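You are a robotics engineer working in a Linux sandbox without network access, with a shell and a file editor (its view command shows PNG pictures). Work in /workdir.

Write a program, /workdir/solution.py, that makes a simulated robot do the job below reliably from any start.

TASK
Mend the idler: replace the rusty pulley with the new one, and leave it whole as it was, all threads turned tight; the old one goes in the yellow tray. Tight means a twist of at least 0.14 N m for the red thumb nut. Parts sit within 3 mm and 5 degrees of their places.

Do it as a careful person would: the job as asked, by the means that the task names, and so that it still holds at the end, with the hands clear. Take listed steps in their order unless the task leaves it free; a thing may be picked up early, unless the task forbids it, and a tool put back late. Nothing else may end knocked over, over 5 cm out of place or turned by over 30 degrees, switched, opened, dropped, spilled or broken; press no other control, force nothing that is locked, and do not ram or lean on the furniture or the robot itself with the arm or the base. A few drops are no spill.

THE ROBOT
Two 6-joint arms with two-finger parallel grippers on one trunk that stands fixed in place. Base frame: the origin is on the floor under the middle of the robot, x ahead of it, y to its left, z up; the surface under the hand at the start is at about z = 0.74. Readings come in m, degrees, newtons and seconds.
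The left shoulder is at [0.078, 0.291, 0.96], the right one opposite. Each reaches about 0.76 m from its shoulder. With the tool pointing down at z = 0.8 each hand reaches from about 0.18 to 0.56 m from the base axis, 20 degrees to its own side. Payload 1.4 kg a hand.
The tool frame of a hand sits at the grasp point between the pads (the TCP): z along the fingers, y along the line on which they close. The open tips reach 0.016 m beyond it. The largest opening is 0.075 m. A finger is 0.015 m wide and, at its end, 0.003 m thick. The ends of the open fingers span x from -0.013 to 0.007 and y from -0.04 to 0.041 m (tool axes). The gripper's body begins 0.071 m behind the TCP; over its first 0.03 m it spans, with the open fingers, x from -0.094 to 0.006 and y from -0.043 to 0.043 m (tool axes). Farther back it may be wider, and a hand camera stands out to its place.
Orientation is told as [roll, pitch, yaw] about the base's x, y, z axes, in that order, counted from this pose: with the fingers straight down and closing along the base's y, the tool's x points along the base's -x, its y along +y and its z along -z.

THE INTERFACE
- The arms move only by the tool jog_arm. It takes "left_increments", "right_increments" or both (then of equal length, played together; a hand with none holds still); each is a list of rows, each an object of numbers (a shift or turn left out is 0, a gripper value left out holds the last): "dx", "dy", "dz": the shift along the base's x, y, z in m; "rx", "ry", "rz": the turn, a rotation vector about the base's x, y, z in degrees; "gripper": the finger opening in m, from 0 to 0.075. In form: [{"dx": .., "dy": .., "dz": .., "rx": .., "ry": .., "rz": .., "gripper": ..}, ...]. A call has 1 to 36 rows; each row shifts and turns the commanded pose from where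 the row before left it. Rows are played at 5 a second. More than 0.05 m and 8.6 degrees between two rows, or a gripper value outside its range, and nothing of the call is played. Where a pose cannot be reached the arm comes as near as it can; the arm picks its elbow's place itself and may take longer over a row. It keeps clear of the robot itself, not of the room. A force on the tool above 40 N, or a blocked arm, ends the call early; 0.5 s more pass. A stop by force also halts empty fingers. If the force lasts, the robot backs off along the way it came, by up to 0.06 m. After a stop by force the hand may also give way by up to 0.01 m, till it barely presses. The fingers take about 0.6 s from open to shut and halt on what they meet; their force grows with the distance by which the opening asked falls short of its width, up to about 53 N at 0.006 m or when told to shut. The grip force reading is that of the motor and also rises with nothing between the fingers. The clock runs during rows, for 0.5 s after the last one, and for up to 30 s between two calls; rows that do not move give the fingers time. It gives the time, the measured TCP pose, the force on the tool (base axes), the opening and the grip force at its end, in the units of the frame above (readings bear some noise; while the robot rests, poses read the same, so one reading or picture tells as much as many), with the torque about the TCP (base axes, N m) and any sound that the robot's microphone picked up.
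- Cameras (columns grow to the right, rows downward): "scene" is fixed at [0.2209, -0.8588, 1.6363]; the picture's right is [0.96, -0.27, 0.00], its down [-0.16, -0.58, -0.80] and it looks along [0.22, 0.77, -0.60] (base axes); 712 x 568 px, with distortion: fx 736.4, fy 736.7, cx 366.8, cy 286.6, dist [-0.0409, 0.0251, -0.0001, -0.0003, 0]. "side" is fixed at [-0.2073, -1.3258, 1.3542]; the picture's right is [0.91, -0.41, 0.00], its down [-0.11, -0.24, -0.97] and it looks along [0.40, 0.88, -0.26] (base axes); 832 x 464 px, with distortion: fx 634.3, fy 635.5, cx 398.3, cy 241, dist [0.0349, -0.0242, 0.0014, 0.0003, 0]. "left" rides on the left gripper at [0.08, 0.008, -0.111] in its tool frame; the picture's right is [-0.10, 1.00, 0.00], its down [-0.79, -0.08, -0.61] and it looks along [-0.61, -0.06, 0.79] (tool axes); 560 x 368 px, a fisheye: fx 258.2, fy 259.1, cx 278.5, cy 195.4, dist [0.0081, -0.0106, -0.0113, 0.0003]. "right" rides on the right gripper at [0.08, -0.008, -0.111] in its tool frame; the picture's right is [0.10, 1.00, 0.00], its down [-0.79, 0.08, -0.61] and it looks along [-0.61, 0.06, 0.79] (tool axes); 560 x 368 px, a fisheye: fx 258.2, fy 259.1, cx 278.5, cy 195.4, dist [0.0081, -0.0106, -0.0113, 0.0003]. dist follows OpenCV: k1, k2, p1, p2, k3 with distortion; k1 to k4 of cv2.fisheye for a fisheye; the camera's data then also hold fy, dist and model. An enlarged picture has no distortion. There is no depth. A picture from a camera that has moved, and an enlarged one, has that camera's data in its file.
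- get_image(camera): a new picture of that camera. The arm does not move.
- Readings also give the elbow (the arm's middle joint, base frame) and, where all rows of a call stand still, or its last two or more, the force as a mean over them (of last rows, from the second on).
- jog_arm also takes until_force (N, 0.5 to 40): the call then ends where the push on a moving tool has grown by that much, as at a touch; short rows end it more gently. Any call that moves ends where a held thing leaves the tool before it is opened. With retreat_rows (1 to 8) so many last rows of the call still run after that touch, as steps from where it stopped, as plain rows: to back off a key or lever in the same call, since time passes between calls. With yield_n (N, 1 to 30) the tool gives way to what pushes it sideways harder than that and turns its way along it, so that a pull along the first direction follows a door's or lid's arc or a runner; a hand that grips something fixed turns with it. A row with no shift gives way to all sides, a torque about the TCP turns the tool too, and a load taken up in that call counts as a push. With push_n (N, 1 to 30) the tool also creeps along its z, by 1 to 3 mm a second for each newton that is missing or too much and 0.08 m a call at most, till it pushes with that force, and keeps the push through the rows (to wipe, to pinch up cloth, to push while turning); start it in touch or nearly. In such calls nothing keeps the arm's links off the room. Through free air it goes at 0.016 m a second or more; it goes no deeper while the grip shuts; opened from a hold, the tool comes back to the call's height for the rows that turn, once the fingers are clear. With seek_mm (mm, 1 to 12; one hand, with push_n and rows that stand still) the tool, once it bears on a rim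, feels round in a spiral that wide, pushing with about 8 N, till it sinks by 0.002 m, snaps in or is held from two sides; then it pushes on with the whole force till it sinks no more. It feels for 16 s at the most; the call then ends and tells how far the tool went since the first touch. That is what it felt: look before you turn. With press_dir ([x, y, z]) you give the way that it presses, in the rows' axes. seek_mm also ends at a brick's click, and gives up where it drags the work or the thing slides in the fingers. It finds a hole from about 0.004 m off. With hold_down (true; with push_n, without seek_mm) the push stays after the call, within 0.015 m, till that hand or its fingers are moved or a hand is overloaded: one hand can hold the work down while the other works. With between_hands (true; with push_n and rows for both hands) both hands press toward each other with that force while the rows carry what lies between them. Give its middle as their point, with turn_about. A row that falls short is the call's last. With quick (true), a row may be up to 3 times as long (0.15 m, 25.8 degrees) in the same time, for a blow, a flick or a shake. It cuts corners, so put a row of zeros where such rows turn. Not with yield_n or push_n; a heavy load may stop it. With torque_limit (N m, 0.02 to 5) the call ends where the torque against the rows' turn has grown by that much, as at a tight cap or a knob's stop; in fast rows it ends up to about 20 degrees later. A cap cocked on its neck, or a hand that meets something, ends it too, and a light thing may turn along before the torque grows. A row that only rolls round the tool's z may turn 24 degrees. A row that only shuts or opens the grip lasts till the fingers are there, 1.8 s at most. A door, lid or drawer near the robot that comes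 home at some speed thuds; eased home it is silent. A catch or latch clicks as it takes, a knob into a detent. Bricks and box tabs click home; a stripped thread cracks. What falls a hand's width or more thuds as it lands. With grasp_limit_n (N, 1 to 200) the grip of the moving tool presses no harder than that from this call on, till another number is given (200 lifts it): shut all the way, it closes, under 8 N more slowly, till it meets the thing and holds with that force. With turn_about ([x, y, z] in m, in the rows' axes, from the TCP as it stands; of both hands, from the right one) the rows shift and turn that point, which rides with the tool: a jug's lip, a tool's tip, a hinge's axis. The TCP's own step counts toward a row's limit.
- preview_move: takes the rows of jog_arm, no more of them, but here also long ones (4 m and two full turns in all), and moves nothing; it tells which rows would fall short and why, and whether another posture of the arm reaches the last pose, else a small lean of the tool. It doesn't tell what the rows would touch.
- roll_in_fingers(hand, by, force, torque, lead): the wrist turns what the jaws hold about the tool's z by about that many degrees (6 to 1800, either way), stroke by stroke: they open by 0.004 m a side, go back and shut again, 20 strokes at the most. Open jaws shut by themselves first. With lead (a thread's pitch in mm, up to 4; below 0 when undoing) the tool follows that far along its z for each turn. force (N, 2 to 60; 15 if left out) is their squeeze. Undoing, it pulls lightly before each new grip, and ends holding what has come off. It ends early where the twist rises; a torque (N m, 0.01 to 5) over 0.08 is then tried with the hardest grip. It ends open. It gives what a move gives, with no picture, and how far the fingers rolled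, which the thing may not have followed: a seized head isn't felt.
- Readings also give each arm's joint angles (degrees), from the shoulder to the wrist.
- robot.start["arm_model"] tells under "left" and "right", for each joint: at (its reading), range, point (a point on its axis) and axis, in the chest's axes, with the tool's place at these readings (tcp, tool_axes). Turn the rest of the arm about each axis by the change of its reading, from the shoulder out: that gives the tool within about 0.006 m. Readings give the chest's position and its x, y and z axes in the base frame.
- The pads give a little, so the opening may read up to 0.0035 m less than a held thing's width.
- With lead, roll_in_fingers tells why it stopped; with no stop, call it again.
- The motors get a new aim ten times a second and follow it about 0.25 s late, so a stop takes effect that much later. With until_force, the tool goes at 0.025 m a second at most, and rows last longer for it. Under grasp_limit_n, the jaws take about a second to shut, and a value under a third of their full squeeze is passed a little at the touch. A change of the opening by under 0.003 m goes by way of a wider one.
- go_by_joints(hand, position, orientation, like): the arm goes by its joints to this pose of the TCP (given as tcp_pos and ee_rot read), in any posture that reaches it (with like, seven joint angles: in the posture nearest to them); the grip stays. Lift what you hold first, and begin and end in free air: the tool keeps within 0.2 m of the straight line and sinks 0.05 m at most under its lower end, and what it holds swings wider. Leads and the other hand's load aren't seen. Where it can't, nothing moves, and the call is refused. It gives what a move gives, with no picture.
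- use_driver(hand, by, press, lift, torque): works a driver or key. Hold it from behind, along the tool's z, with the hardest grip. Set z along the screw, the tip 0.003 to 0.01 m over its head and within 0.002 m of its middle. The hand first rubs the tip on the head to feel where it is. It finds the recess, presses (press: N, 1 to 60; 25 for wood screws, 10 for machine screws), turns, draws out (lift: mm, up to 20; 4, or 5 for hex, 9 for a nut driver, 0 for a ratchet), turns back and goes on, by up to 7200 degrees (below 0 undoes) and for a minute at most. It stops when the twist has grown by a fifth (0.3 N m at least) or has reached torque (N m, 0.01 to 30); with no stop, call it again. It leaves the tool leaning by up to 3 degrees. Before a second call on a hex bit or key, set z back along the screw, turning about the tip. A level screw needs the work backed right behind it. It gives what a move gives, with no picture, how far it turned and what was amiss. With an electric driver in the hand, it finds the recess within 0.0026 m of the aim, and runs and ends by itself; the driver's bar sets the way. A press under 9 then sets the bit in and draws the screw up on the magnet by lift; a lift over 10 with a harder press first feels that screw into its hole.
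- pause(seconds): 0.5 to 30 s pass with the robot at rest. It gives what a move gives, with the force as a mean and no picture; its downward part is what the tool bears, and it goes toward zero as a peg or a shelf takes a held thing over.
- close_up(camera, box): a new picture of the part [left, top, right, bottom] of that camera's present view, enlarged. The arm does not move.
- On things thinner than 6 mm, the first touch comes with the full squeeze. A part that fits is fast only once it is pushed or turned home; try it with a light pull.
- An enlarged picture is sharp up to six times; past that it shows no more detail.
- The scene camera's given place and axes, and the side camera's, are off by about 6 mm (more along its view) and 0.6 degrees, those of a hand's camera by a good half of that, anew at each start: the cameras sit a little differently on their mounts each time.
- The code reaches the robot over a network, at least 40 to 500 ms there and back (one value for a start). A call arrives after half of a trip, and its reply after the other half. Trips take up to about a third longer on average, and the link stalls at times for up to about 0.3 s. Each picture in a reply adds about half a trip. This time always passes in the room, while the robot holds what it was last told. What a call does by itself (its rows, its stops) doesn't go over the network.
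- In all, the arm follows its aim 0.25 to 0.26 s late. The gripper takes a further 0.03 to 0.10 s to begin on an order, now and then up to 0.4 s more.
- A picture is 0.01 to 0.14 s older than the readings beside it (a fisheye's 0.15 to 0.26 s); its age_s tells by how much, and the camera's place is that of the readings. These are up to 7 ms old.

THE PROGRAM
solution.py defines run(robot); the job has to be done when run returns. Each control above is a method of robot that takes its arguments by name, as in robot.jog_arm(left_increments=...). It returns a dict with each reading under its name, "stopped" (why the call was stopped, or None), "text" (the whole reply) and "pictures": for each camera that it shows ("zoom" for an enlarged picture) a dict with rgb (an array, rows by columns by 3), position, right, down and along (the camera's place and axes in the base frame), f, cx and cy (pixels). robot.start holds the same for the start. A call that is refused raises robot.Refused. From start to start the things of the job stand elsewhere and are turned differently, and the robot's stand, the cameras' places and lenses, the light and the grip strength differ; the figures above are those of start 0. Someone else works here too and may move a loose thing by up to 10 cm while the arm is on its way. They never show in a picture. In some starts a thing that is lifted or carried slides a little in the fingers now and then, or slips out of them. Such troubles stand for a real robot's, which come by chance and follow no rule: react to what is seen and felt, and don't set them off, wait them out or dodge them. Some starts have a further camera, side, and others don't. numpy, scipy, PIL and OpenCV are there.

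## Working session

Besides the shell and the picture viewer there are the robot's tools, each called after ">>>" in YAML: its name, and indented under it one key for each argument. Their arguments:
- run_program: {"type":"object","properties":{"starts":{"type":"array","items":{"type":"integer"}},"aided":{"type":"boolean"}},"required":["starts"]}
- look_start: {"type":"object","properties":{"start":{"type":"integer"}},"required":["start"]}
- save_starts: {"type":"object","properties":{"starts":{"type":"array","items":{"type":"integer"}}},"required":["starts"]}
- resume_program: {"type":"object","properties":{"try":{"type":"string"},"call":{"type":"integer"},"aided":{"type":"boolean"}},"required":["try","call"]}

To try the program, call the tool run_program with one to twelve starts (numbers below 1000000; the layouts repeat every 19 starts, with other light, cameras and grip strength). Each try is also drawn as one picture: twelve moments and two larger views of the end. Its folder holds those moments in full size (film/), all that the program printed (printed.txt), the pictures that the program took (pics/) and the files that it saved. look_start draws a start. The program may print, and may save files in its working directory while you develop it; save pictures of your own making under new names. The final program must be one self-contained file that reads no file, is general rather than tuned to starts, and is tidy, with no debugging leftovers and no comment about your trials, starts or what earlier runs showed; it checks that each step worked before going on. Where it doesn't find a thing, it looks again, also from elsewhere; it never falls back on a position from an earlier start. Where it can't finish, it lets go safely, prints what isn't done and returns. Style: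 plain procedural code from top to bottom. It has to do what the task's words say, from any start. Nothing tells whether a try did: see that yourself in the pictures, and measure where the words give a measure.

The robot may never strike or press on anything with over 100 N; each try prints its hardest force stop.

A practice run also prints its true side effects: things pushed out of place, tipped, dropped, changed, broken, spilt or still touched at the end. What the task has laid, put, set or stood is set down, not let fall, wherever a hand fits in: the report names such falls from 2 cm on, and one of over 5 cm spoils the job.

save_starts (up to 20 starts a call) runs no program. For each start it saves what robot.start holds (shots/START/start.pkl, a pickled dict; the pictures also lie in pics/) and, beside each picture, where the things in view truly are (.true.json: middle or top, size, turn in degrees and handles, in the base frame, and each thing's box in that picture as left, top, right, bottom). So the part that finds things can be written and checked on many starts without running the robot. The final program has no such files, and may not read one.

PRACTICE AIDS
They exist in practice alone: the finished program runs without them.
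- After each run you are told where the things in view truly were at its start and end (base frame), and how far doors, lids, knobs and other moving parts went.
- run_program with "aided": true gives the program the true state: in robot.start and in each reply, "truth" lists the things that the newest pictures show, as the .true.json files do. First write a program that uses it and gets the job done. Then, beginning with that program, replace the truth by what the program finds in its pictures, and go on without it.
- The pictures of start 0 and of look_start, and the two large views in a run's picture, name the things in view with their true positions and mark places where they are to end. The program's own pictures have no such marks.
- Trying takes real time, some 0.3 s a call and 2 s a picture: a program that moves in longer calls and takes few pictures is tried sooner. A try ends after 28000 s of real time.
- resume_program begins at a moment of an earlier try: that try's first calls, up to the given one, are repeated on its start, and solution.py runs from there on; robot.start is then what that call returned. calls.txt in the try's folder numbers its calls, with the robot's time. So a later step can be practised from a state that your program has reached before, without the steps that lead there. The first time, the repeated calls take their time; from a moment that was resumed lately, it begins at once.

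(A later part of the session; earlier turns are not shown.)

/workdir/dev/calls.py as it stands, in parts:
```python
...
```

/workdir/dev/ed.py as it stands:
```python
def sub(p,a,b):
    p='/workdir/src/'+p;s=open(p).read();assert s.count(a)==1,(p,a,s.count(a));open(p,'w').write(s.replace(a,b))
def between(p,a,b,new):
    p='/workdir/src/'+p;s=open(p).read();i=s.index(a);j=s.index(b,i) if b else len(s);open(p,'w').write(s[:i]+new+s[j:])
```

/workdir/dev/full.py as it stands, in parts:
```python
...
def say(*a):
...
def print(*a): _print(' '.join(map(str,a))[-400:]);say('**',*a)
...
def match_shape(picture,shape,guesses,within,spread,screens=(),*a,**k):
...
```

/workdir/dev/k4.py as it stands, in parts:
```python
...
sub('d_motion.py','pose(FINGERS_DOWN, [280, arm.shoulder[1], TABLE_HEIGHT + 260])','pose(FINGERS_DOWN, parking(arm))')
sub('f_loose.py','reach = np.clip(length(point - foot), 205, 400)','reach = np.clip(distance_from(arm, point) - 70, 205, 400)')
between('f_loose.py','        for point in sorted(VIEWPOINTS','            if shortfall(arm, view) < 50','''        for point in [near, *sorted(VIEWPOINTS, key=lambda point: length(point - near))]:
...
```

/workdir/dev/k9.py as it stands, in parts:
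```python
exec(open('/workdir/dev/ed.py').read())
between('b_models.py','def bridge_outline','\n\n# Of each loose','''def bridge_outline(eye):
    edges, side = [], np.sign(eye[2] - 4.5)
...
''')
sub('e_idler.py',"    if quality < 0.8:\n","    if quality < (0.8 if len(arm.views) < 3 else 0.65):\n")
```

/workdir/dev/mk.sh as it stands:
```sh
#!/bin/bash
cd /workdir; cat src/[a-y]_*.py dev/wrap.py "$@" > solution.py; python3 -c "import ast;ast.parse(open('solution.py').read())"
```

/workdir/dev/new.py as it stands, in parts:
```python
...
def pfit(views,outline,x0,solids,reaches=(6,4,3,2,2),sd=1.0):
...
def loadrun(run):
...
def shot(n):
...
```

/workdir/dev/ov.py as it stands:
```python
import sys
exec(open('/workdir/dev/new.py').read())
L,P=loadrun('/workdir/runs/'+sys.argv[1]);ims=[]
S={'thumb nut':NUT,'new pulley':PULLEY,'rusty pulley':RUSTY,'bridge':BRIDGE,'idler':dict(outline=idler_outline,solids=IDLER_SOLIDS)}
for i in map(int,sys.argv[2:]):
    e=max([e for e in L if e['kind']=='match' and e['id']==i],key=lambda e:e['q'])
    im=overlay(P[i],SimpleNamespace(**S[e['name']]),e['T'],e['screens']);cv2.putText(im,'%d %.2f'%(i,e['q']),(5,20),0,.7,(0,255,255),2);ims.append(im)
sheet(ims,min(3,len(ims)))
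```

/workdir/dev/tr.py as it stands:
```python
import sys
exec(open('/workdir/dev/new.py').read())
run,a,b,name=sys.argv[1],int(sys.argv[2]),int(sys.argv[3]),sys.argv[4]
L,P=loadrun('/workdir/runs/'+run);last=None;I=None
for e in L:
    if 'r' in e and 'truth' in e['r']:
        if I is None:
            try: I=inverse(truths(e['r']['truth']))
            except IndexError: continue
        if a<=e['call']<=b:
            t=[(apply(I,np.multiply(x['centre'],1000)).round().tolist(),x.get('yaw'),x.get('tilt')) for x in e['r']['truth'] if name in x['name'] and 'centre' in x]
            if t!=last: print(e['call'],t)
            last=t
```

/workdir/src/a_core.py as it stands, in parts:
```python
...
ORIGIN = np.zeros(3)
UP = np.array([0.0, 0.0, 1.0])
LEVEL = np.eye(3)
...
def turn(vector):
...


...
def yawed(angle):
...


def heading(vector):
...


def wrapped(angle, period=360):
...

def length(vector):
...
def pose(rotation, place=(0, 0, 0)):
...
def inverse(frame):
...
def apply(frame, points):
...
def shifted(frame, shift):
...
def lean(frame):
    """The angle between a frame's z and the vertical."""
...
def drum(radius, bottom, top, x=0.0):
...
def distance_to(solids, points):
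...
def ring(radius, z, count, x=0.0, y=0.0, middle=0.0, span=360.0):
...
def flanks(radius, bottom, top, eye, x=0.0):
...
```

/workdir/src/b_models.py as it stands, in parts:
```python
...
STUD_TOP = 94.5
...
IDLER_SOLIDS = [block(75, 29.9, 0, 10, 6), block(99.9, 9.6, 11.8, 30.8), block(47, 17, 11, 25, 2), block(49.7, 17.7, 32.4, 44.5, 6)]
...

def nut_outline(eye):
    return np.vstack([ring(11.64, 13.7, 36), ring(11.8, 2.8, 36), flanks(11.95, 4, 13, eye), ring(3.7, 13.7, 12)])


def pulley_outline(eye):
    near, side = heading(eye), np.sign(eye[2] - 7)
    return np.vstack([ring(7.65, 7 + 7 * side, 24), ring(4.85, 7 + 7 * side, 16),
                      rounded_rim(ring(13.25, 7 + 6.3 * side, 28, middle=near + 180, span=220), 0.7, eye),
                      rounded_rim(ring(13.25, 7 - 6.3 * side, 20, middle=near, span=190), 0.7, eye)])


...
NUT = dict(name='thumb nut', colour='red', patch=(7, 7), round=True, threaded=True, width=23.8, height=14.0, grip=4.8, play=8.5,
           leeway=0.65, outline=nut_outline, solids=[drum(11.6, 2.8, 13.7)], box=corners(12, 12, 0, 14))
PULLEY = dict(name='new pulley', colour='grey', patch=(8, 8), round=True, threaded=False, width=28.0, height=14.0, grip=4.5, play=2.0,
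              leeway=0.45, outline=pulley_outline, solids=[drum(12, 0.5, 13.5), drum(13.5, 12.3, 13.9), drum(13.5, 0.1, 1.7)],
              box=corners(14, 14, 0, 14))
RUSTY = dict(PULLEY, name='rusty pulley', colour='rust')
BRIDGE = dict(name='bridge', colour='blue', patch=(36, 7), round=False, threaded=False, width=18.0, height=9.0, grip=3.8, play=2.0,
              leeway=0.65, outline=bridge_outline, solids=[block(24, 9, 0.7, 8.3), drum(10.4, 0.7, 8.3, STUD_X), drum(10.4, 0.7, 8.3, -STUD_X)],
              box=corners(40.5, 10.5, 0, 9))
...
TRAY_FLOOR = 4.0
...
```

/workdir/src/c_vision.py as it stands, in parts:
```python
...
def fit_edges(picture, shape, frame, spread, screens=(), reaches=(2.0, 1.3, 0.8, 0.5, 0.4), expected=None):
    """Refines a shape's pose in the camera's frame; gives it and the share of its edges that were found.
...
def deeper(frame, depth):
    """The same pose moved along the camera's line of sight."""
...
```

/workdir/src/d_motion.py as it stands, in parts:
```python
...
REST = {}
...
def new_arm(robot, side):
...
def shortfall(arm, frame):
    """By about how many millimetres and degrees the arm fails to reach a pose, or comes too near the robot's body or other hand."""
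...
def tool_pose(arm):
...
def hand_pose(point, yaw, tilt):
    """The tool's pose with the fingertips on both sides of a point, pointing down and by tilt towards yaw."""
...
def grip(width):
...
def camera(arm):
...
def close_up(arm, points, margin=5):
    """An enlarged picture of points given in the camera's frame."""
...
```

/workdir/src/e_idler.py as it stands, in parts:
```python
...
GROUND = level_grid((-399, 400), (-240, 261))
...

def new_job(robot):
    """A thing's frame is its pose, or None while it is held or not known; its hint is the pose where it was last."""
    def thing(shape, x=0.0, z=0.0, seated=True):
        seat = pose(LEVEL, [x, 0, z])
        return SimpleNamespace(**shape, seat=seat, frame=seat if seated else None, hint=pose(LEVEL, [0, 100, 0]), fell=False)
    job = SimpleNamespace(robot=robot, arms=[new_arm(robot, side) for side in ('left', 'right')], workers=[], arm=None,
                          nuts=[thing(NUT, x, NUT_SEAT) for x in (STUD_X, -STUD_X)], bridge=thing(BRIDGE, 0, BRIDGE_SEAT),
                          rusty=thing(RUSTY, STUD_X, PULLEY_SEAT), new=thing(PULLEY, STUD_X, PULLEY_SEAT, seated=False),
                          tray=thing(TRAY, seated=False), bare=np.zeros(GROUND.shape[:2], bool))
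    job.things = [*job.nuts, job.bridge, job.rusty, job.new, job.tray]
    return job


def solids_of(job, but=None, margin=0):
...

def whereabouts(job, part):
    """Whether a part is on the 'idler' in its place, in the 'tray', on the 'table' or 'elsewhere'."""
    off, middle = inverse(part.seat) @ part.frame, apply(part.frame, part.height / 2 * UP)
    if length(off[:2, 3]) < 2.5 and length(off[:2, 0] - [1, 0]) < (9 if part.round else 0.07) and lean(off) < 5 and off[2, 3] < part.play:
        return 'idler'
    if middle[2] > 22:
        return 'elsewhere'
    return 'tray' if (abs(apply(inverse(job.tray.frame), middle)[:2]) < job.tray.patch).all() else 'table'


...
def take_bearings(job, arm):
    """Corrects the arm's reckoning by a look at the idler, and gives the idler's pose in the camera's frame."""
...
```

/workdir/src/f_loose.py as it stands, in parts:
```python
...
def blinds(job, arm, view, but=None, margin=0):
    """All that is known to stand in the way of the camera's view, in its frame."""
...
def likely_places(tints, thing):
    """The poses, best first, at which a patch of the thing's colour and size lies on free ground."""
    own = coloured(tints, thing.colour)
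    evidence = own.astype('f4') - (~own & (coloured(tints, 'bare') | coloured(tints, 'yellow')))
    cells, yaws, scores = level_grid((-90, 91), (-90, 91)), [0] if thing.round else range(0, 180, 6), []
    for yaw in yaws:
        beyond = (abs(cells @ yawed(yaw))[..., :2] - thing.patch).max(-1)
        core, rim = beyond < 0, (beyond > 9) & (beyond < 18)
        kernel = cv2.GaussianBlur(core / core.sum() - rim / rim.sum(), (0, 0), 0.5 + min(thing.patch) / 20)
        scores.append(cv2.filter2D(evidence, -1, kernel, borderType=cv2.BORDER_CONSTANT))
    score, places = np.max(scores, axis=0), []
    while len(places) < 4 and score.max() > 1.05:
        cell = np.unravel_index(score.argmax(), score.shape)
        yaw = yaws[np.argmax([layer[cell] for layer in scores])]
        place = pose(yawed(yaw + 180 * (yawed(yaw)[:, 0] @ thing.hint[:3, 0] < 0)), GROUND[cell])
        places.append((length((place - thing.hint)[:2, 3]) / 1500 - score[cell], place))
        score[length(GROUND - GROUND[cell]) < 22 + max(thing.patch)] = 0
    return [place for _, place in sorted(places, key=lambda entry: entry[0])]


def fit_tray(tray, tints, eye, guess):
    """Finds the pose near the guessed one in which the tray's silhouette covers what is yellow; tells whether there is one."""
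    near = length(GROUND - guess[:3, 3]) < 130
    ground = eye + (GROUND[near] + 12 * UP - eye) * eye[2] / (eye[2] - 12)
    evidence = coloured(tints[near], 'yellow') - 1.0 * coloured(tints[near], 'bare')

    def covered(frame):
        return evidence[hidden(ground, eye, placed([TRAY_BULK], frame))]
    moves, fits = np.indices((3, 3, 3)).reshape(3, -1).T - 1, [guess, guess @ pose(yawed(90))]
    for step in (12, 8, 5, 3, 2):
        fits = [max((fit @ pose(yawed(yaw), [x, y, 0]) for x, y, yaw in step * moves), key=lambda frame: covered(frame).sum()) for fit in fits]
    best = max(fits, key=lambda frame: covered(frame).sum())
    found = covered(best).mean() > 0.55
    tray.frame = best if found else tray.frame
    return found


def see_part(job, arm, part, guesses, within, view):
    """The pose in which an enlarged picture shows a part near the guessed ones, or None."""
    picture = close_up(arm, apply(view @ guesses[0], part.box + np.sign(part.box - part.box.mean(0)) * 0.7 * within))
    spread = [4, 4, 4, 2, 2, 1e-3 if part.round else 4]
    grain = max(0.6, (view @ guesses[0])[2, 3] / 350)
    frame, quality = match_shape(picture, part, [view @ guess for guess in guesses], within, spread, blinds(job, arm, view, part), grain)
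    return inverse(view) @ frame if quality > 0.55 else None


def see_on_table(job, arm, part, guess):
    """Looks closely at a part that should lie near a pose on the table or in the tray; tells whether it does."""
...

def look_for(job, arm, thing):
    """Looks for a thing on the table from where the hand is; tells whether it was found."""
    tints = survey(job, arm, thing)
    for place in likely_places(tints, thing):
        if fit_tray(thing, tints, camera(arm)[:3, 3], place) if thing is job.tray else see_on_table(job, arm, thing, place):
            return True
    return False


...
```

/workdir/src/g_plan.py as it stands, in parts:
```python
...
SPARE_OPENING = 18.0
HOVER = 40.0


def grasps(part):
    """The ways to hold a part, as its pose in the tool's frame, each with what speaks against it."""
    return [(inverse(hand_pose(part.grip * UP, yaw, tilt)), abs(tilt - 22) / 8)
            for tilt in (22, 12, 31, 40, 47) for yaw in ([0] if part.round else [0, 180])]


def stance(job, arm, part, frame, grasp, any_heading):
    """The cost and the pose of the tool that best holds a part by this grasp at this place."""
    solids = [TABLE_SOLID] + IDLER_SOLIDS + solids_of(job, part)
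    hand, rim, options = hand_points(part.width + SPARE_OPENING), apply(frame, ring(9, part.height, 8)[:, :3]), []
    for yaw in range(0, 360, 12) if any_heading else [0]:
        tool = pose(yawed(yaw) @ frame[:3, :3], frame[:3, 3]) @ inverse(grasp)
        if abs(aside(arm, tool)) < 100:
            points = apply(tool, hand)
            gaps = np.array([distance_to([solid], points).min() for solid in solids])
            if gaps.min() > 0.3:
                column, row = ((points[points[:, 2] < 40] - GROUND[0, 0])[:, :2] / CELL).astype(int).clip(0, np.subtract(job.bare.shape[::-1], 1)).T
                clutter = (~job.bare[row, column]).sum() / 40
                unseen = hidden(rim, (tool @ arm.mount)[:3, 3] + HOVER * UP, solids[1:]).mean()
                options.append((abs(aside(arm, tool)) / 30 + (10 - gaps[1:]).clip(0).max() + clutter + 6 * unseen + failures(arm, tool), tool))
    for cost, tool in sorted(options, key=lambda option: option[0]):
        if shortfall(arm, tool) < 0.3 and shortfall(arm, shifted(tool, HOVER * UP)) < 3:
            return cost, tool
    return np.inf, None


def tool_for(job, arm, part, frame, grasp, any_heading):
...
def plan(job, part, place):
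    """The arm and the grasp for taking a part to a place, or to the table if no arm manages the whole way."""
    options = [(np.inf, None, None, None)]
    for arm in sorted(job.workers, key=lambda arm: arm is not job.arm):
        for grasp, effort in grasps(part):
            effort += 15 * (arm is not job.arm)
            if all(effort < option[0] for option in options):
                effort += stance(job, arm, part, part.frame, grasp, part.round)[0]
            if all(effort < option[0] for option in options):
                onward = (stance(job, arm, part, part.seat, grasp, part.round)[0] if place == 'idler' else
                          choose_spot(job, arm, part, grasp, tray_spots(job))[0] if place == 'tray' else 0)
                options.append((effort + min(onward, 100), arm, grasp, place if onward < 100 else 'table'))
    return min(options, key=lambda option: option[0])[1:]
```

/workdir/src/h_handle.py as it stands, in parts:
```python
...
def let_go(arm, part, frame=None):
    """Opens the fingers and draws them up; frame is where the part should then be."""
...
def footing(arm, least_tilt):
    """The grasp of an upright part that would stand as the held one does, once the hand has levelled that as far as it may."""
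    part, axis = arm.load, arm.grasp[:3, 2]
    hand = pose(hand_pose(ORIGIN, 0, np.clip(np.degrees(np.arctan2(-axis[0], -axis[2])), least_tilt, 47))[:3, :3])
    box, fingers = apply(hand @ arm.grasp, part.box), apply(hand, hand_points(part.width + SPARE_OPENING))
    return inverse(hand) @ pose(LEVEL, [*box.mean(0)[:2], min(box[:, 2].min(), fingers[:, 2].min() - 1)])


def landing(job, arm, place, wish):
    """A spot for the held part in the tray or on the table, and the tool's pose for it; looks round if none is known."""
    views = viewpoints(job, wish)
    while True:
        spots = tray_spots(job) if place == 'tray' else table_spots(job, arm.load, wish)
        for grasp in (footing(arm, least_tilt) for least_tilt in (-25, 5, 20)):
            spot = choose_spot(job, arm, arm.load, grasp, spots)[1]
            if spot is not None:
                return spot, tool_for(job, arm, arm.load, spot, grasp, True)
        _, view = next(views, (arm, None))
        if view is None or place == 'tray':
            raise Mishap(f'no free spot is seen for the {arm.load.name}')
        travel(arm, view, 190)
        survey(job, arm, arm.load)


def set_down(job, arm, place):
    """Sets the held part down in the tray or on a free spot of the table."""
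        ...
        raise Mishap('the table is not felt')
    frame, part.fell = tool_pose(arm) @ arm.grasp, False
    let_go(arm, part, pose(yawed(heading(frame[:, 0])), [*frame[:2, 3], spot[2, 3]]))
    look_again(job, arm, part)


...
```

```bash
cd /workdir; python3 dev/calls.py 018_start40 62 70 | cut -c1-140; python3 dev/tr.py 018_start40 62 71 nut; grep -l "thud" runs/01[5-9]*/printed.txt runs/02*/printed.txt; grep -A2 thud runs/016*/printed.txt | cut -c1-150; python3 - <<'E'
exec(open('/workdir/dev/new.py').read())
L,P=loadrun('/workdir/runs/018_start40')
for e in L:
    if e.get('call')==69 and 'r' in e: print([l for l in e['r']['text'].split('\n') if not l.startswith(('left_','chest','truth','right_j','right_e'))]);print(len(e['kw']['right_increments']))
E
```

```text
62 r 2 [ 0.  0. -6.  0.  0.  0.] -> [476.6 -16.1 857.1] [-2.7, -26.2, 103.9] F [8.3, 4.9, 3.8] w22.4 J [ 31.  50.  61.  58.  66. -70.] 
63 r 10 [  -3.    3.   -6.    2.    9. -139.] -> [472.8 -15.5 851.4] [4.9, -19.8, -37.6] F [-3.8, -3.5, -1.4] w35.6 J [ 36.  49.  63.  57. 1
64 r 10 [  3.  -3.   3.  -4.  -9. 139.] -> [476.5 -15.9 854.4] [-2.6, -25.5, 103.8] F [-4.6, -1.2, -1.7] w22.2 J [ 31.  50.  61.  58.  67. -
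65 r 3 [-0. -0.  4.  0.  0.  0.] -> [476.5 -15.9 857. ] [-2.7, -25.5, 103.9] F [4.8, 3.1, -0.9] w22.2 J [ 31.  50.  61.  58.  67. -70.] 
66 r 3 [-0. -0.  4.  0. -0. -0.] -> [474.3 -17.1 860. ] [-2.0, -25.4, 103.6] F [-0.4, -0.6, -0.9] w22.2 J [ 31.  50.  60.  60.  67. -70.] 
67 r 3 [-0. -0.  4.  0.  0.  0.] -> [474.7 -17.1 864.9] [-2.2, -25.4, 103.7] F [-1.4, -0.4, -0.9] w22.2 J [ 31.  50.  60.  60.  67. -70.] 
68 r 4 [-0. -0. 25.  0. -0. -0.] -> [474.6 -17.7 889.7] [-2.2, -25.4, 103.6] F [-1.1, -0.4, -1.5] w22.2 J [ 31.  49.  55.  66.  67. -70.] 
69 r 13 [-93.  47. -18.   1.   5. -61.] -> [382.7  29.  873. ] [3.1, -24.9, 40.7] F [-0.9, -0.7, 0.8] w0.0 J [45. 32. 90. 34. 89.  4.] 
70 r 2 [0 0 0 0 0 0] -> [382.8  28.7 872.8] [3.2, -24.9, 40.7] F [0.9, 0.2, 0.9] w41.8 J [45. 32. 90. 34. 88.  4.] 
62 [([30.0, 0.0, 96.0], -153.0, 0), ([-30.0, 0.0, 90.0], -90.0, 0)]
64 [([29.0, 0.0, 98.0], -14.0, 1), ([-30.0, 0.0, 90.0], -90.0, 0)]
65 [([29.0, 0.0, 100.0], -14.0, 1), ([-30.0, 0.0, 90.0], -90.0, 0)]
66 [([27.0, 3.0, 103.0], -14.0, 0), ([-30.0, 0.0, 90.0], -90.0, 0)]
67 [([28.0, 2.0, 108.0], -14.0, 0), ([-30.0, 0.0, 90.0], -90.0, 0)]
68 [([27.0, 3.0, 133.0], -14.0, 0), ([-30.0, 0.0, 90.0], -90.0, 0)]
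69 [([45.0, 109.0, 7.0], 13.0, 180), ([-30.0, 0.0, 90.0], -90.0, 0)]
runs/016_start51/printed.txt
runs/018_start40/printed.txt
runs/016_start51/printed.txt:  [call 101 t274] SOUND thud
runs/016_start51/printed.txt-take the second nut off: it is not where it should be
runs/016_start51/printed.txt-screw the second nut tight: it is not where it should be
['time_s: 173.1', 'right_tcp_pos: [0.3827, 0.029, 0.873]', 'right_ft_force: [-0.9, -0.7, 0.8]', 'right_wrist_torque: [0.0, 0.05, 0.03]', 'right_grip_width: 0.0', 'right_gripper_force: 40.4', "right joints allow a turn about the tool's z of: [110.0, -120.0]", 'heard: thud']
13
```

```bash
cd /workdir; python3 dev/ov.py 018_start40 15 19 17; python3 - <<'E'
import cv2
im=cv2.imread('/workdir/m1.png');cv2.imwrite('/workdir/m1.png',cv2.resize(im,None,fx=.7,fy=.7,interpolation=cv2.INTER_AREA))
E
```

```text
(no output)
```

View /workdir/m1.png

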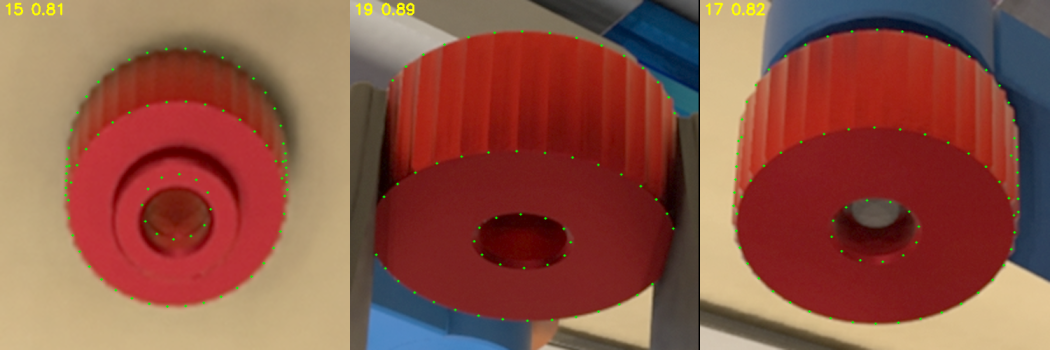

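```bash
cd /workdir; cat > dev/k10.py <<'E'
exec(open('/workdir/dev/new.py').read())
L,P=loadrun('/workdir/runs/018_start40');e=[e for e in L if e['kind']=='match' and e['id']==15][0]
T=e['T']@pose(turn([180,0,0]),[0,0,16.5])
def col(x,eye): return np.vstack([ring(x[0],x[1],24),ring(x[2],x[1],12),ring(x[3],2.8,12,middle=heading(eye),span=160)])
x=pfit([(P[15],T,[])],col,[6.3,0,3.6,6.5],[drum(11.6,2.8,13.7)],(3,2,2))
def outline(eye): return np.vstack([nut_outline(eye),col(x,eye)])
N=SimpleNamespace(**dict(NUT,outline=outline,solids=[drum(11.6,2.8,13.7),drum(6,0.3,3)]))
for run in ['/workdir/runs/018_start40']+sorted(glob.glob('/workdir/runs/020_*')):
    L,P=loadrun(run);out=[]
    for e in L:
        if e['kind']=='match' and e['name']=='thumb nut' and not e['held'] and (e['cam']@e['T'])[2,3]<30 and e['q']>.5:
            g=max(0.6,e['guess'][2,3]/350);q=[match_shape(P[e['id']],N,[deeper(e['guess']@F,d) for d in (0,-7,7)],20,[4,4,4,2,2,1e-3],e['screens'],g)[1] for F in (np.eye(4),pose(turn([180,0,0]),[0,0,14]))]
            out.append('%.2f/%.2f'%tuple(q))
    print(run[-7:],*out)
E
python3 dev/k10.py
```

```text
[ 6.48 -0.13  4.02  6.8 ] [0.05 0.12 0.06 0.06] 0.81
start40 0.81/0.83
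start57 0.76/0.53 0.86/0.47 0.78/0.48 0.85/0.52
start58 0.79/0.46 0.88/0.53 0.80/0.48 0.82/0.52
start59 0.75/0.50 0.71/0.48 0.75/0.47 0.85/0.48
start60 0.86/0.50 0.84/0.49 0.85/0.50 0.82/0.52
start61 0.76/0.50 0.82/0.48 0.79/0.54 0.83/0.55
start62 0.76/0.49 0.79/0.52 0.72/0.46 0.78/0.53
start63 0.85/0.52 0.91/0.47 0.81/0.56 0.84/0.52
start64 0.84/0.46 0.82/0.50 0.81/0.51 0.84/0.50
start65 0.69/0.47 0.79/0.53 0.93/0.55 0.79/0.54 0.85/0.50
start68 0.75/0.55 0.84/0.51
start69 0.80/0.50 0.85/0.49 0.78/0.49 0.83/0.47
start72 0.76/0.49 0.80/0.49 0.81/0.50 0.85/0.51
```

```bash
cd /workdir; cat > dev/k11.py <<'E'
exec(open('/workdir/dev/new.py').read())
V=[]
for run in sorted(glob.glob('/workdir/runs/020_*')):
    L,P=loadrun(run);V+=[[P[e['id']],e['T'],e['screens']] for e in L if e['kind']=='match' and e['name']=='thumb nut' and e['q']>0.8][::3]
print(len(V));x=np.array([11.64,11.8,2.8,11.95,3.7,13.7])
def outline(x,eye): return np.vstack([ring(x[0],13.7,36),ring(x[1],x[2],36),flanks(x[3],4,13,eye),ring(x[4],x[5],12)])
for it in range(2):
    x=pfit(V,outline,x,NUT['solids'],(4,3,2))
    B=SimpleNamespace(outline=lambda eye:outline(x,eye),solids=NUT['solids']);Q=[]
    for v in V: v[1],q=fit_edges(v[0],B,v[1],[4,4,4,3,3,1e-3],v[2],(0.8,0.5,0.4,0.4));Q.append(q)
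    print(np.percentile(Q,[0,10,50,90]))
s,t=shot(0)
robot=SimpleNamespace(start=s);arm=new_arm(robot,'left');arm.base=pose(LEVEL,[0,0,-740])
for tilt in (-42,-35,-25,45):
    print('tilt',tilt,[ (r,[a for a in range(-96,97,24) if shortfall(arm,hand_pose([78+r*.866,291-r*.5,5],-30+a,tilt))<.3 and shortfall(arm,hand_pose([78+r*.866,291-r*.5,45],-30+a,tilt))<3]) for r in (280,340,400,460,520)])
E
python3 dev/k11.py
```

```text
91
[11.63 11.83  2.85 12.    3.89 13.75] [0.   0.01 0.01 0.   0.   0.01] 0.87
[0.82 0.88 0.91 0.95]
[11.62 11.86  2.89 12.01  3.89 13.76] [0.   0.01 0.01 0.   0.   0.  ] 0.88
[0.81 0.88 0.91 0.95]
tilt -42 [(280, [-96, -72, -48, 48, 72, 96]), (340, [-96, -72, 72, 96]), (400, [-96, 96]), (460, [-96, 96]), (520, [])]
tilt -35 [(280, [-96, -72, -48, -24, 0, 24, 48, 72, 96]), (340, [-96, -72, -48, 48, 72, 96]), (400, [-96, -72, 72, 96]), (460, [-96, 96]), (520, [])]
tilt -25 [(280, [-96, -72, -48, -24, 0, 24, 48, 72, 96]), (340, [-96, -72, -48, -24, 0, 24, 48, 72, 96]), (400, [-96, -72, 72, 96]), (460, [-96, 96]), (520, [])]
tilt 45 [(280, [-72, -48, -24]), (340, [-72, -48, -24, 0, 24, 48, 72]), (400, [-72, -48, -24, 0, 24, 48, 72]), (460, [-72, -48, -24, 0, 24, 48, 72]), (520, [-72, -48, -24, 0, 24, 48, 72])]
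```

```bash
cd /workdir; cat > dev/k12.py <<'E'
exec(open('/workdir/dev/ed.py').read())
between('b_models.py','def nut_outline','def pulley_outline','''def nut_outline(eye):
    return np.vstack([ring(11.62, 13.75, 36), ring(11.85, 2.9, 36), flanks(12, 4, 13, eye), ring(3.9, 13.75, 12),
                      ring(6.5, 0, 24), ring(4, 0, 12), ring(6.8, 2.8, 12, middle=heading(eye), span=160)])


''')
sub('b_models.py',"solids=[drum(11.6, 2.8, 13.7)]","solids=[drum(11.6, 2.8, 13.7), drum(6.2, 0.2, 3)]")
sub('e_idler.py','''def whereabouts(job, part):
    """Whether a part is on the 'idler' in its place, in the 'tray', on the 'table' or 'elsewhere'."""
    off, middle = inverse(part.seat) @ part.frame, apply(part.frame, part.height / 2 * UP)
''','''def middle_of(part, frame):
    return apply(frame, part.height / 2 * UP)


def centred(part, rotation, middle):
    return pose(rotation, middle - rotation[:, 2] * part.height / 2)


def whereabouts(job, part):
    """Whether a part is on the 'idler' in its place, upright in the 'tray' or on the 'table', or 'elsewhere'."""
    off, middle = inverse(part.seat) @ part.frame, middle_of(part, part.frame)
''')
sub('e_idler.py',"    if middle[2] > 22:\n","    if middle[2] > 15 or lean(part.frame) > TIPPED:\n")
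sub('e_idler.py','''    return 'tray' if (abs(apply(inverse(job.tray.frame), middle)[:2]) < job.tray.patch).all() else 'table'
''','''    return 'tray' if over_tray(job, middle) else 'table'
''')
sub('e_idler.py','''def whereabouts(''','''def over_tray(job, point):
    return job.tray.frame is not None and (abs(apply(inverse(job.tray.frame), point)[:2]) < job.tray.patch).all()


def whereabouts(''')
sub('e_idler.py','''def new_job(''','''TIPPED = 10.0


def new_job(''')
between('f_loose.py','def see_part(','def look_for','''def postures(part, expected):
    """Groups of ways in which a part may be turned: as expected, the other way up where that matters, and tipped."""
    if not part.round:
        leans = [[0, pitch, 0] for pitch in (8, 16, 28, 42)] + [[roll, 0, 0] for roll in (20, 40)]
        return [[yawed(yaw) @ expected for yaw in (0, -6, 6, -12, 12)],
                [yawed(heading(expected[:, 0]) + yaw) @ turn(np.multiply(s, by)) for yaw in range(-24, 25, 8) for by in leans for s in (1, -1)]]
    tipped = [yawed(yaw) @ turn([roll, 0, 0]) for yaw in range(0, 360, 20) for roll in range(30, 151 if part.threaded else 91, 30)]
    return [[expected], [expected @ turn([180, 0, 0])], tipped] if part.threaded else [[expected], tipped]


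def see_part(job, arm, part, groups, within, view):
    """The pose in which an enlarged picture shows a part near the guessed ones, or None; the first group of guesses is favoured."""
    expected = view @ groups[0][0]
    picture = close_up(arm, apply(expected, part.box + np.sign(part.box - part.box.mean(0)) * 0.7 * within))
    spread, screening, best = [4, 4, 4, 2, 2, 1e-3 if part.round else 4], blinds(job, arm, view, part), (0.55, None)
    for guesses in groups:
        frame, quality = match_shape(picture, part, [view @ guess for guess in guesses], within, spread, screening, max(0.6, expected[2, 3] / 350))
        frame = inverse(view) @ frame
        collar_up = lean(frame) > 180 - TIPPED
        best = max(best, (quality - 0.08 * (guesses is not groups[0]) + 0.16 * collar_up, frame), key=lambda fit: fit[0])
    return best[1]


def see_lying(job, arm, part, guess):
    """Looks closely at a part that should lie loose near a pose; tells whether it does."""
    eye, middle = camera(arm)[:3, 3], middle_of(part, guess)
    middles = [middle + depth * (middle - eye) / length(middle - eye) for depth in (0, -7, 7)]
    groups = [[centred(part, rotation, middle) for rotation in group for middle in middles] for group in postures(part, guess[:3, :3])]
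    frame = see_part(job, arm, part, groups, 20, inverse(camera(arm)))
    if frame is None:
        return False
    middle, level = middle_of(part, frame), abs(frame[2, 2]) > np.cos(np.radians(5))
    rotation = yawed(heading(frame[:, 0])) @ turn([180 * (frame[2, 2] < 0), 0, 0]) if level else frame[:3, :3]
    sight, doubt = middle - eye, 0.06 * length(middle - eye)
    clearance = middle[2] - TRAY_FLOOR * over_tray(job, middle) + (part.outline(1e3 * rotation[2])[:, :3] @ rotation[2]).min() \\
        - rotation[2, 2] * part.height / 2
    if clearance < -doubt:
        return False
    part.frame = centred(part, rotation, middle - sight * clearance / sight[2] * (clearance < doubt))
    return True


def see_on_stud(job, arm, part):
    """Looks closely at a part that should be on its stud, at any height; tells whether it is."""
    guesses = [shifted(part.seat, height * UP) for height in np.arange(0, STUD_TOP + 2 - part.seat[2, 3], 3)]
    frame = see_part(job, arm, part, [guesses], 5, take_bearings(job, arm))
    if frame is not None:
        part.frame = frame
    return frame is not None


''')
E
python3 dev/k12.py; grep -n "see_on_table\|any_heading\|part.round)" src/*.py
```

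```text
src/f_loose.py:114:        if fit_tray(thing, tints, camera(arm)[:3, 3], place) if thing is job.tray else see_on_table(job, arm, thing, place):
src/g_plan.py:13:def stance(job, arm, part, frame, grasp, any_heading):
src/g_plan.py:17:    for yaw in range(0, 360, 12) if any_heading else [0]:
src/g_plan.py:33:def tool_for(job, arm, part, frame, grasp, any_heading):
src/g_plan.py:34:    tool = stance(job, arm, part, frame, grasp, any_heading)[1]
src/g_plan.py:75:                effort += stance(job, arm, part, part.frame, grasp, part.round)[0]
src/g_plan.py:77:                onward = (stance(job, arm, part, part.seat, grasp, part.round)[0] if place == 'idler' else
src/h_handle.py:20:    if not (see_on_stud(job, arm, part) if on_idler else see_on_table(job, arm, part, part.frame)):
src/h_handle.py:31:    tool = tool_for(job, arm, part, resting_pose(job, part), grasp, part.round)
src/h_handle.py:36:        aimed, tool = tool, tool_for(job, arm, part, frame, grasp, part.round)
src/h_handle.py:148:    travel(arm, shifted(tool_for(job, arm, part, part.seat, arm.grasp, part.round), (over[2, 3] - part.seat[2, 3] + 20) * UP))
src/h_handle.py:150:    tool = shifted(tool_for(job, arm, part, part.seat, arm.grasp, part.round), (over[2, 3] - part.seat[2, 3] + 3) * UP)
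```

```bash
cd /workdir; cat > dev/k13.py <<'E'
exec(open('/workdir/dev/ed.py').read())
between('f_loose.py','    middle, level = middle_of(part, frame)','def see_on_stud','''    middle = middle_of(part, frame)
    if abs(frame[2, 2]) > np.cos(np.radians(5)):
        frame = centred(part, yawed(heading(frame[:, 0])) @ turn([180 * (frame[2, 2] < 0), 0, 0]), middle)
    sight, clearance = middle - eye, apply(frame, part.box)[:, 2].min() - TRAY_FLOOR * over_tray(job, middle)
    propped = distance_to(IDLER_SOLIDS + solids_of(job, part), apply(frame, part.outline(1e3 * UP)[:, :3])).min() < 6
    if propped and clearance > 0.035 * length(sight):
        part.frame = frame
    elif abs(clearance) < 0.07 * length(sight):
        part.frame = shifted(frame, -sight * clearance / sight[2])
    else:
        return False
    return True


''')
sub('f_loose.py','else see_on_table(','else see_lying(')
sub('h_handle.py','else see_on_table(','else see_lying(')
between('g_plan.py','def grasps(part)','    solids = [TABLE','''def levelling_tilt(grasp):
    """The tilt of the hand at which a part so held is upright."""
    return np.degrees(np.arctan2(-grasp[0, 2], -grasp[2, 2]))


def grasps(part):
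    """The ways to hold a part, as its pose in the tool's frame, each with what speaks against it.

    A tipped part is best held so that tilting the hand sets it upright, or at least turns it most of the way.
    """
    if lean(part.frame) < TIPPED:
        return [(inverse(hand_pose(part.grip * UP, yaw, tilt)), abs(tilt - 22) / 8)
                for tilt in (22, 12, 31, 40, 47) for yaw in ([0] if part.round else [0, 180])]
    point, holds = middle_of(part, part.frame), []
    point[2] = max(point[2], apply(part.frame, part.box)[:, 2].min() + 9.5)
    for yaw in heading(part.frame[:, 2 * part.round]) + np.array([0, 180]):
        for tilt in (MOST_TILT, 25, 5, -15, -30):
            rotation = hand_pose(point, yaw, tilt)[:3, :3]
            grasp = inverse(pose(rotation, point - rotation @ [1.5, 0, 10])) @ part.frame
            holds.append((grasp, abs(levelling_tilt(grasp) - np.clip(levelling_tilt(grasp), LEAST_TILT, MOST_TILT))))
    return holds


def stance(job, arm, part, frame, grasp, any_heading=False):
    """The cost and the pose of the tool that best holds a part by this grasp at this place."""
''')
sub('g_plan.py','HOVER = 40.0\n','HOVER = 40.0\nLEAST_TILT, MOST_TILT = -35.0, 44.0\n')
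sub('g_plan.py',"if any_heading else [0]:","if any_heading or part.round and abs(frame[2, 2]) > 0.98 else [0]:")
sub('g_plan.py',"def tool_for(job, arm, part, frame, grasp, any_heading):","def tool_for(job, arm, part, frame, grasp, any_heading=False):")
sub('g_plan.py',"part.frame, grasp, part.round)","part.frame, grasp)")
sub('g_plan.py',"part.seat, grasp, part.round)","part.seat, grasp)")
sub('g_plan.py','''    options = [(np.inf, None, None, None)]
''','''    options, place = [(np.inf, None, None, None)], place if lean(part.frame) < TIPPED else 'table'
''')
sub('g_plan.py','''or to the table if no arm manages the whole way.''','''or to the table if it is tipped or no arm manages the whole way.''')
s=open('/workdir/src/h_handle.py').read().replace('grasp, part.round)','grasp)');open('/workdir/src/h_handle.py','w').write(s)
between('h_handle.py','    part, axis = arm.load, arm.grasp[:3, 2]','    box, fingers','''    part, hand = arm.load, pose(hand_pose(ORIGIN, 0, np.clip(levelling_tilt(arm.grasp), least_tilt, MOST_TILT))[:3, :3])
''')
sub('h_handle.py',"for least_tilt in (-25, 5, 20)","for least_tilt in (LEAST_TILT, -25, 0, 20)")
sub('h_handle.py','''    frame, part.fell = tool_pose(arm) @ arm.grasp, False
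    let_go(arm, part, pose(yawed(heading(frame[:, 0])), [*frame[:2, 3], spot[2, 3]]))
''','''    part.fell = False
    let_go(arm, part, tool_pose(arm) @ arm.grasp)
''')
between('f_loose.py','    while len(places) < 4','\n\n\ndef fit_tray','''    while len(places) < 4 and score.max() > 1.05:
        cell = np.unravel_index(score.argmax(), score.shape)
        yaw = yaws[np.argmax([layer[cell] for layer in scores])]
        places.append((length(GROUND[cell] - thing.hint[:3, 3]) / 1500 - score[cell], pose(yawed(yaw), GROUND[cell])))
        score[length(GROUND - GROUND[cell]) < 22 + max(thing.patch)] = 0
    return [place for _, place in sorted(places, key=lambda entry: entry[0])]''')
E
python3 dev/k13.py; grep -n "def whereabouts" -A10 src/e_idler.py; cat dev/x20.py | head -30
```

```text
70:def whereabouts(job, part):
71-    """Whether a part is on the 'idler' in its place, upright in the 'tray' or on the 'table', or 'elsewhere'."""
72-    off, middle = inverse(part.seat) @ part.frame, middle_of(part, part.frame)
73-    if length(off[:2, 3]) < 2.5 and length(off[:2, 0] - [1, 0]) < (9 if part.round else 0.07) and lean(off) < 5 and off[2, 3] < part.play:
74-        return 'idler'
75-    if middle[2] > 15 or lean(part.frame) > TIPPED:
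76-        return 'elsewhere'
77-    return 'tray' if over_tray(job, middle) else 'table'
78-
79-
80-# ---------------------------------------------------------------- finding the idler
import re
def run(robot):
    arm=new_arm(robot,'left');res=[];first=True
    def row(a,b): return dict(zip(('dx','dy','dz','rx','ry','rz'),np.r_[(b-a)[:3,3]/1000,turn_vector(b[:3,:3]@a[:3,:3].T)].tolist()))
    for z in (745,790,860,940):
      for tilt in (5,22,40):
        for y in (0,100,200,300,400,500):
          for yaw in (-60,-30,0,30,60):
            if (z,tilt) not in ((745,22),(860,22)) and yaw not in (0,): continue
            o=heading(np.array([250,y])-arm.shoulder[:2])
            P=[hand_pose(np.array([x,y,z]),o+yaw,tilt) for x in np.arange(400,100,-10)]
            P=[arm.command,shifted(P[0],UP*(900-z))]+P
            r=robot.preview_move(left_increments=[row(a,b) for a,b in zip(P,P[1:])])
            if first: print({k:v for k,v in r.items() if k!='pictures'});first=False
            m=re.findall(r'row (\d+): ([^;]*);',r['text'])
            res.append((z,tilt,y,yaw,P,r['text']))
    pickle.dump(res,open('res.pkl','wb'))
run=guarded(run)
```

```bash
cd /workdir; cat > dev/k14.py <<'E'
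exec(open('/workdir/dev/ed.py').read())
sub('f_loose.py','''        places.append((length(GROUND[cell] - thing.hint[:3, 3]) / 1500 - score[cell], pose(yawed(yaw), GROUND[cell])))
''','''        place = pose(yawed(yaw + 180 * (yawed(yaw)[:, 0] @ thing.hint[:3, 0] < 0)), GROUND[cell])
        places.append((length((place - thing.hint)[:2, 3]) / 1500 - score[cell], place))
''')
E
python3 dev/k14.py; cat > dev/drop.py <<'E'

# practice only: lets parts fall on purpose, to exercise the recovery
RNG=np.random.default_rng();P_ROW=0.005;NDROP=[0]
_play=play
def truth_line(arm,name):
    t=arm.robot.get_image(camera='scene').get('truth',[])+arm.robot.get_image(camera=arm.side).get('truth',[])
    key={'thumb nut':'red thumb nut','new pulley':'pulley','bridge':'idler bridge'}.get(name,name)
    return sorted({(*apply(arm.base,np.multiply(e['centre'],1000)).round().tolist(),e.get('tilt')) for e in t if e['name']==key})
def play(arm,steps,**o):
    poses=[k for k,s in enumerate(steps) if not isinstance(s,dict)]
    if arm.load and not o and NDROP[0]<9:
        for k in poses:
            f=steps[k]@arm.grasp
            if f[2,3]>(STUD_TOP+2 if length(f[:2,3])<60 else 25) and RNG.random()<P_ROW*3:
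                NDROP[0]+=1;tip=RNG.choice([0,0,-30,20,-15]);name=arm.load.name
                if f[2,3]<STUD_TOP+15 and length(f[:2,3])<60: tip=0
                say('DROP',name,f[:3,3].round(),'tip',tip)
                try: _play(arm,list(steps[:k+1])+[steps[k]@pose(turn([0,tip,0])),grip(arm.load.width+8),REST,REST,steps[k],grip(0)]+list(steps[k+1:])+[REST,REST])
                finally: say('LANDED',name,truth_line(arm,name))
                return
    return _play(arm,steps,**o)
def screw_down(job,nut): pass
def print(*a):
    if 'SOUND' not in str(a) and 'slipped' not in str(a): _print(' '.join(map(str,a))[-150:])
    say('**',*a)
E
dev/mk.sh dev/full.py dev/drop.py; cat > dev/k15.py <<'E'
exec(open('/workdir/dev/new.py').read())
S={'thumb nut':NUT,'new pulley':PULLEY,'rusty pulley':RUSTY,'bridge':BRIDGE};Z=[];t0=time.time();n=0
for run in sorted(glob.glob('/workdir/runs/018_*')+glob.glob('/workdir/runs/019_*')+glob.glob('/workdir/runs/020_*')):
    L,P=loadrun(run);out=[]
    for e in L:
        if e['kind']=='match' and e['name'] in S and not e['held'] and (e['cam']@e['guess'])[2,3]<30:
            part=SimpleNamespace(**S[e['name']]);g=e['cam']@e['guess'];view=inverse(e['cam']);eye=e['cam'][:3,3];m=middle_of(part,g)
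            ms=[m+d*(m-eye)/length(m-eye) for d in (0,-7,7)];q=[];n+=1
            for grp in postures(part,g[:3,:3]):
                T,qq=match_shape(P[e['id']],part,[view@centred(part,r,x) for r in grp for x in ms],20,[4,4,4,2,2,1e-3 if part.round else 4],e['screens'],max(.6,e['guess'][2,3]/350));q.append((qq,lean(e['cam']@T)))
                if len(q)==1 and qq>.6: Z.append(((e['cam']@T)[2,3]-4*(e['name'][0]=='r'))/length(T[:3,3]))
            if q[0][0]<.7 or max(x[0] for x in q[1:])>q[0][0]-.05 and q[-1][1]>5 : out.append('p%d %s '%(e['id'],e['name'][:5])+' '.join('%.2f(%.0f)'%x for x in q))
    if out: print(run[-11:],'; '.join(out))
print(np.percentile(Z,[0,2,10,50,90,98,100])*100,(time.time()-t0)/n)
E
python3 dev/k15.py
```

```text
018_start40 p15 thumb 0.79(1) 0.84(179) 0.52(28)
018_start54 p11 new p 0.36(1) 0.73(35)
019_start41 p80 thumb 0.00(0) 0.00(180) 0.00(90)
019_start48 p41 bridg 0.02(0) 0.02(42)
019_start52 p34 new p 0.00(0) 0.00(60)
019_start55 p68 thumb 0.00(0) 0.00(180) 0.08(119)
020_start58 p40 bridg 0.00(0) 0.06(42)
020_start65 p50 thumb 0.05(0) 0.08(180) 0.12(121)
020_start68 p42 bridg 0.00(0) 0.02(42)
020_start72 p32 new p 0.04(0) 0.00(30)
[-2.13 -1.85 -1.2  -0.24  0.94  1.92  2.64] 0.7099022084448535
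```

```bash
cd /workdir; cat > dev/k16.py <<'E'
exec(open('/workdir/dev/ed.py').read())
between('f_loose.py','    middle = middle_of(part, frame)\n    if abs','def see_on_stud','''    middle, level = middle_of(part, frame), abs(wrapped(lean(frame), 180)) < TIPPED
    if level:
        frame = centred(part, yawed(heading(frame[:, 0])) @ turn([180 * (frame[2, 2] < 0), 0, 0]), middle)
    sight, clearance = middle - eye, apply(frame, part.box)[:, 2].min() - TRAY_FLOOR * over_tray(job, middle)
    propped = distance_to(IDLER_SOLIDS + solids_of(job, part), apply(frame, part.outline(1e3 * UP)[:, :3])).min() < 6
    if propped and clearance > 0.035 * length(sight):
        part.frame = frame
    elif abs(clearance) < 0.045 * length(sight) and (level or propped or part.round and abs(lean(frame) - 90) < TIPPED):
        part.frame = shifted(frame, -sight * clearance / sight[2])
    else:
        return False
    return True


''')
E
python3 dev/k16.py; dev/mk.sh dev/full.py dev/drop.py
```

```text
(no output)
```

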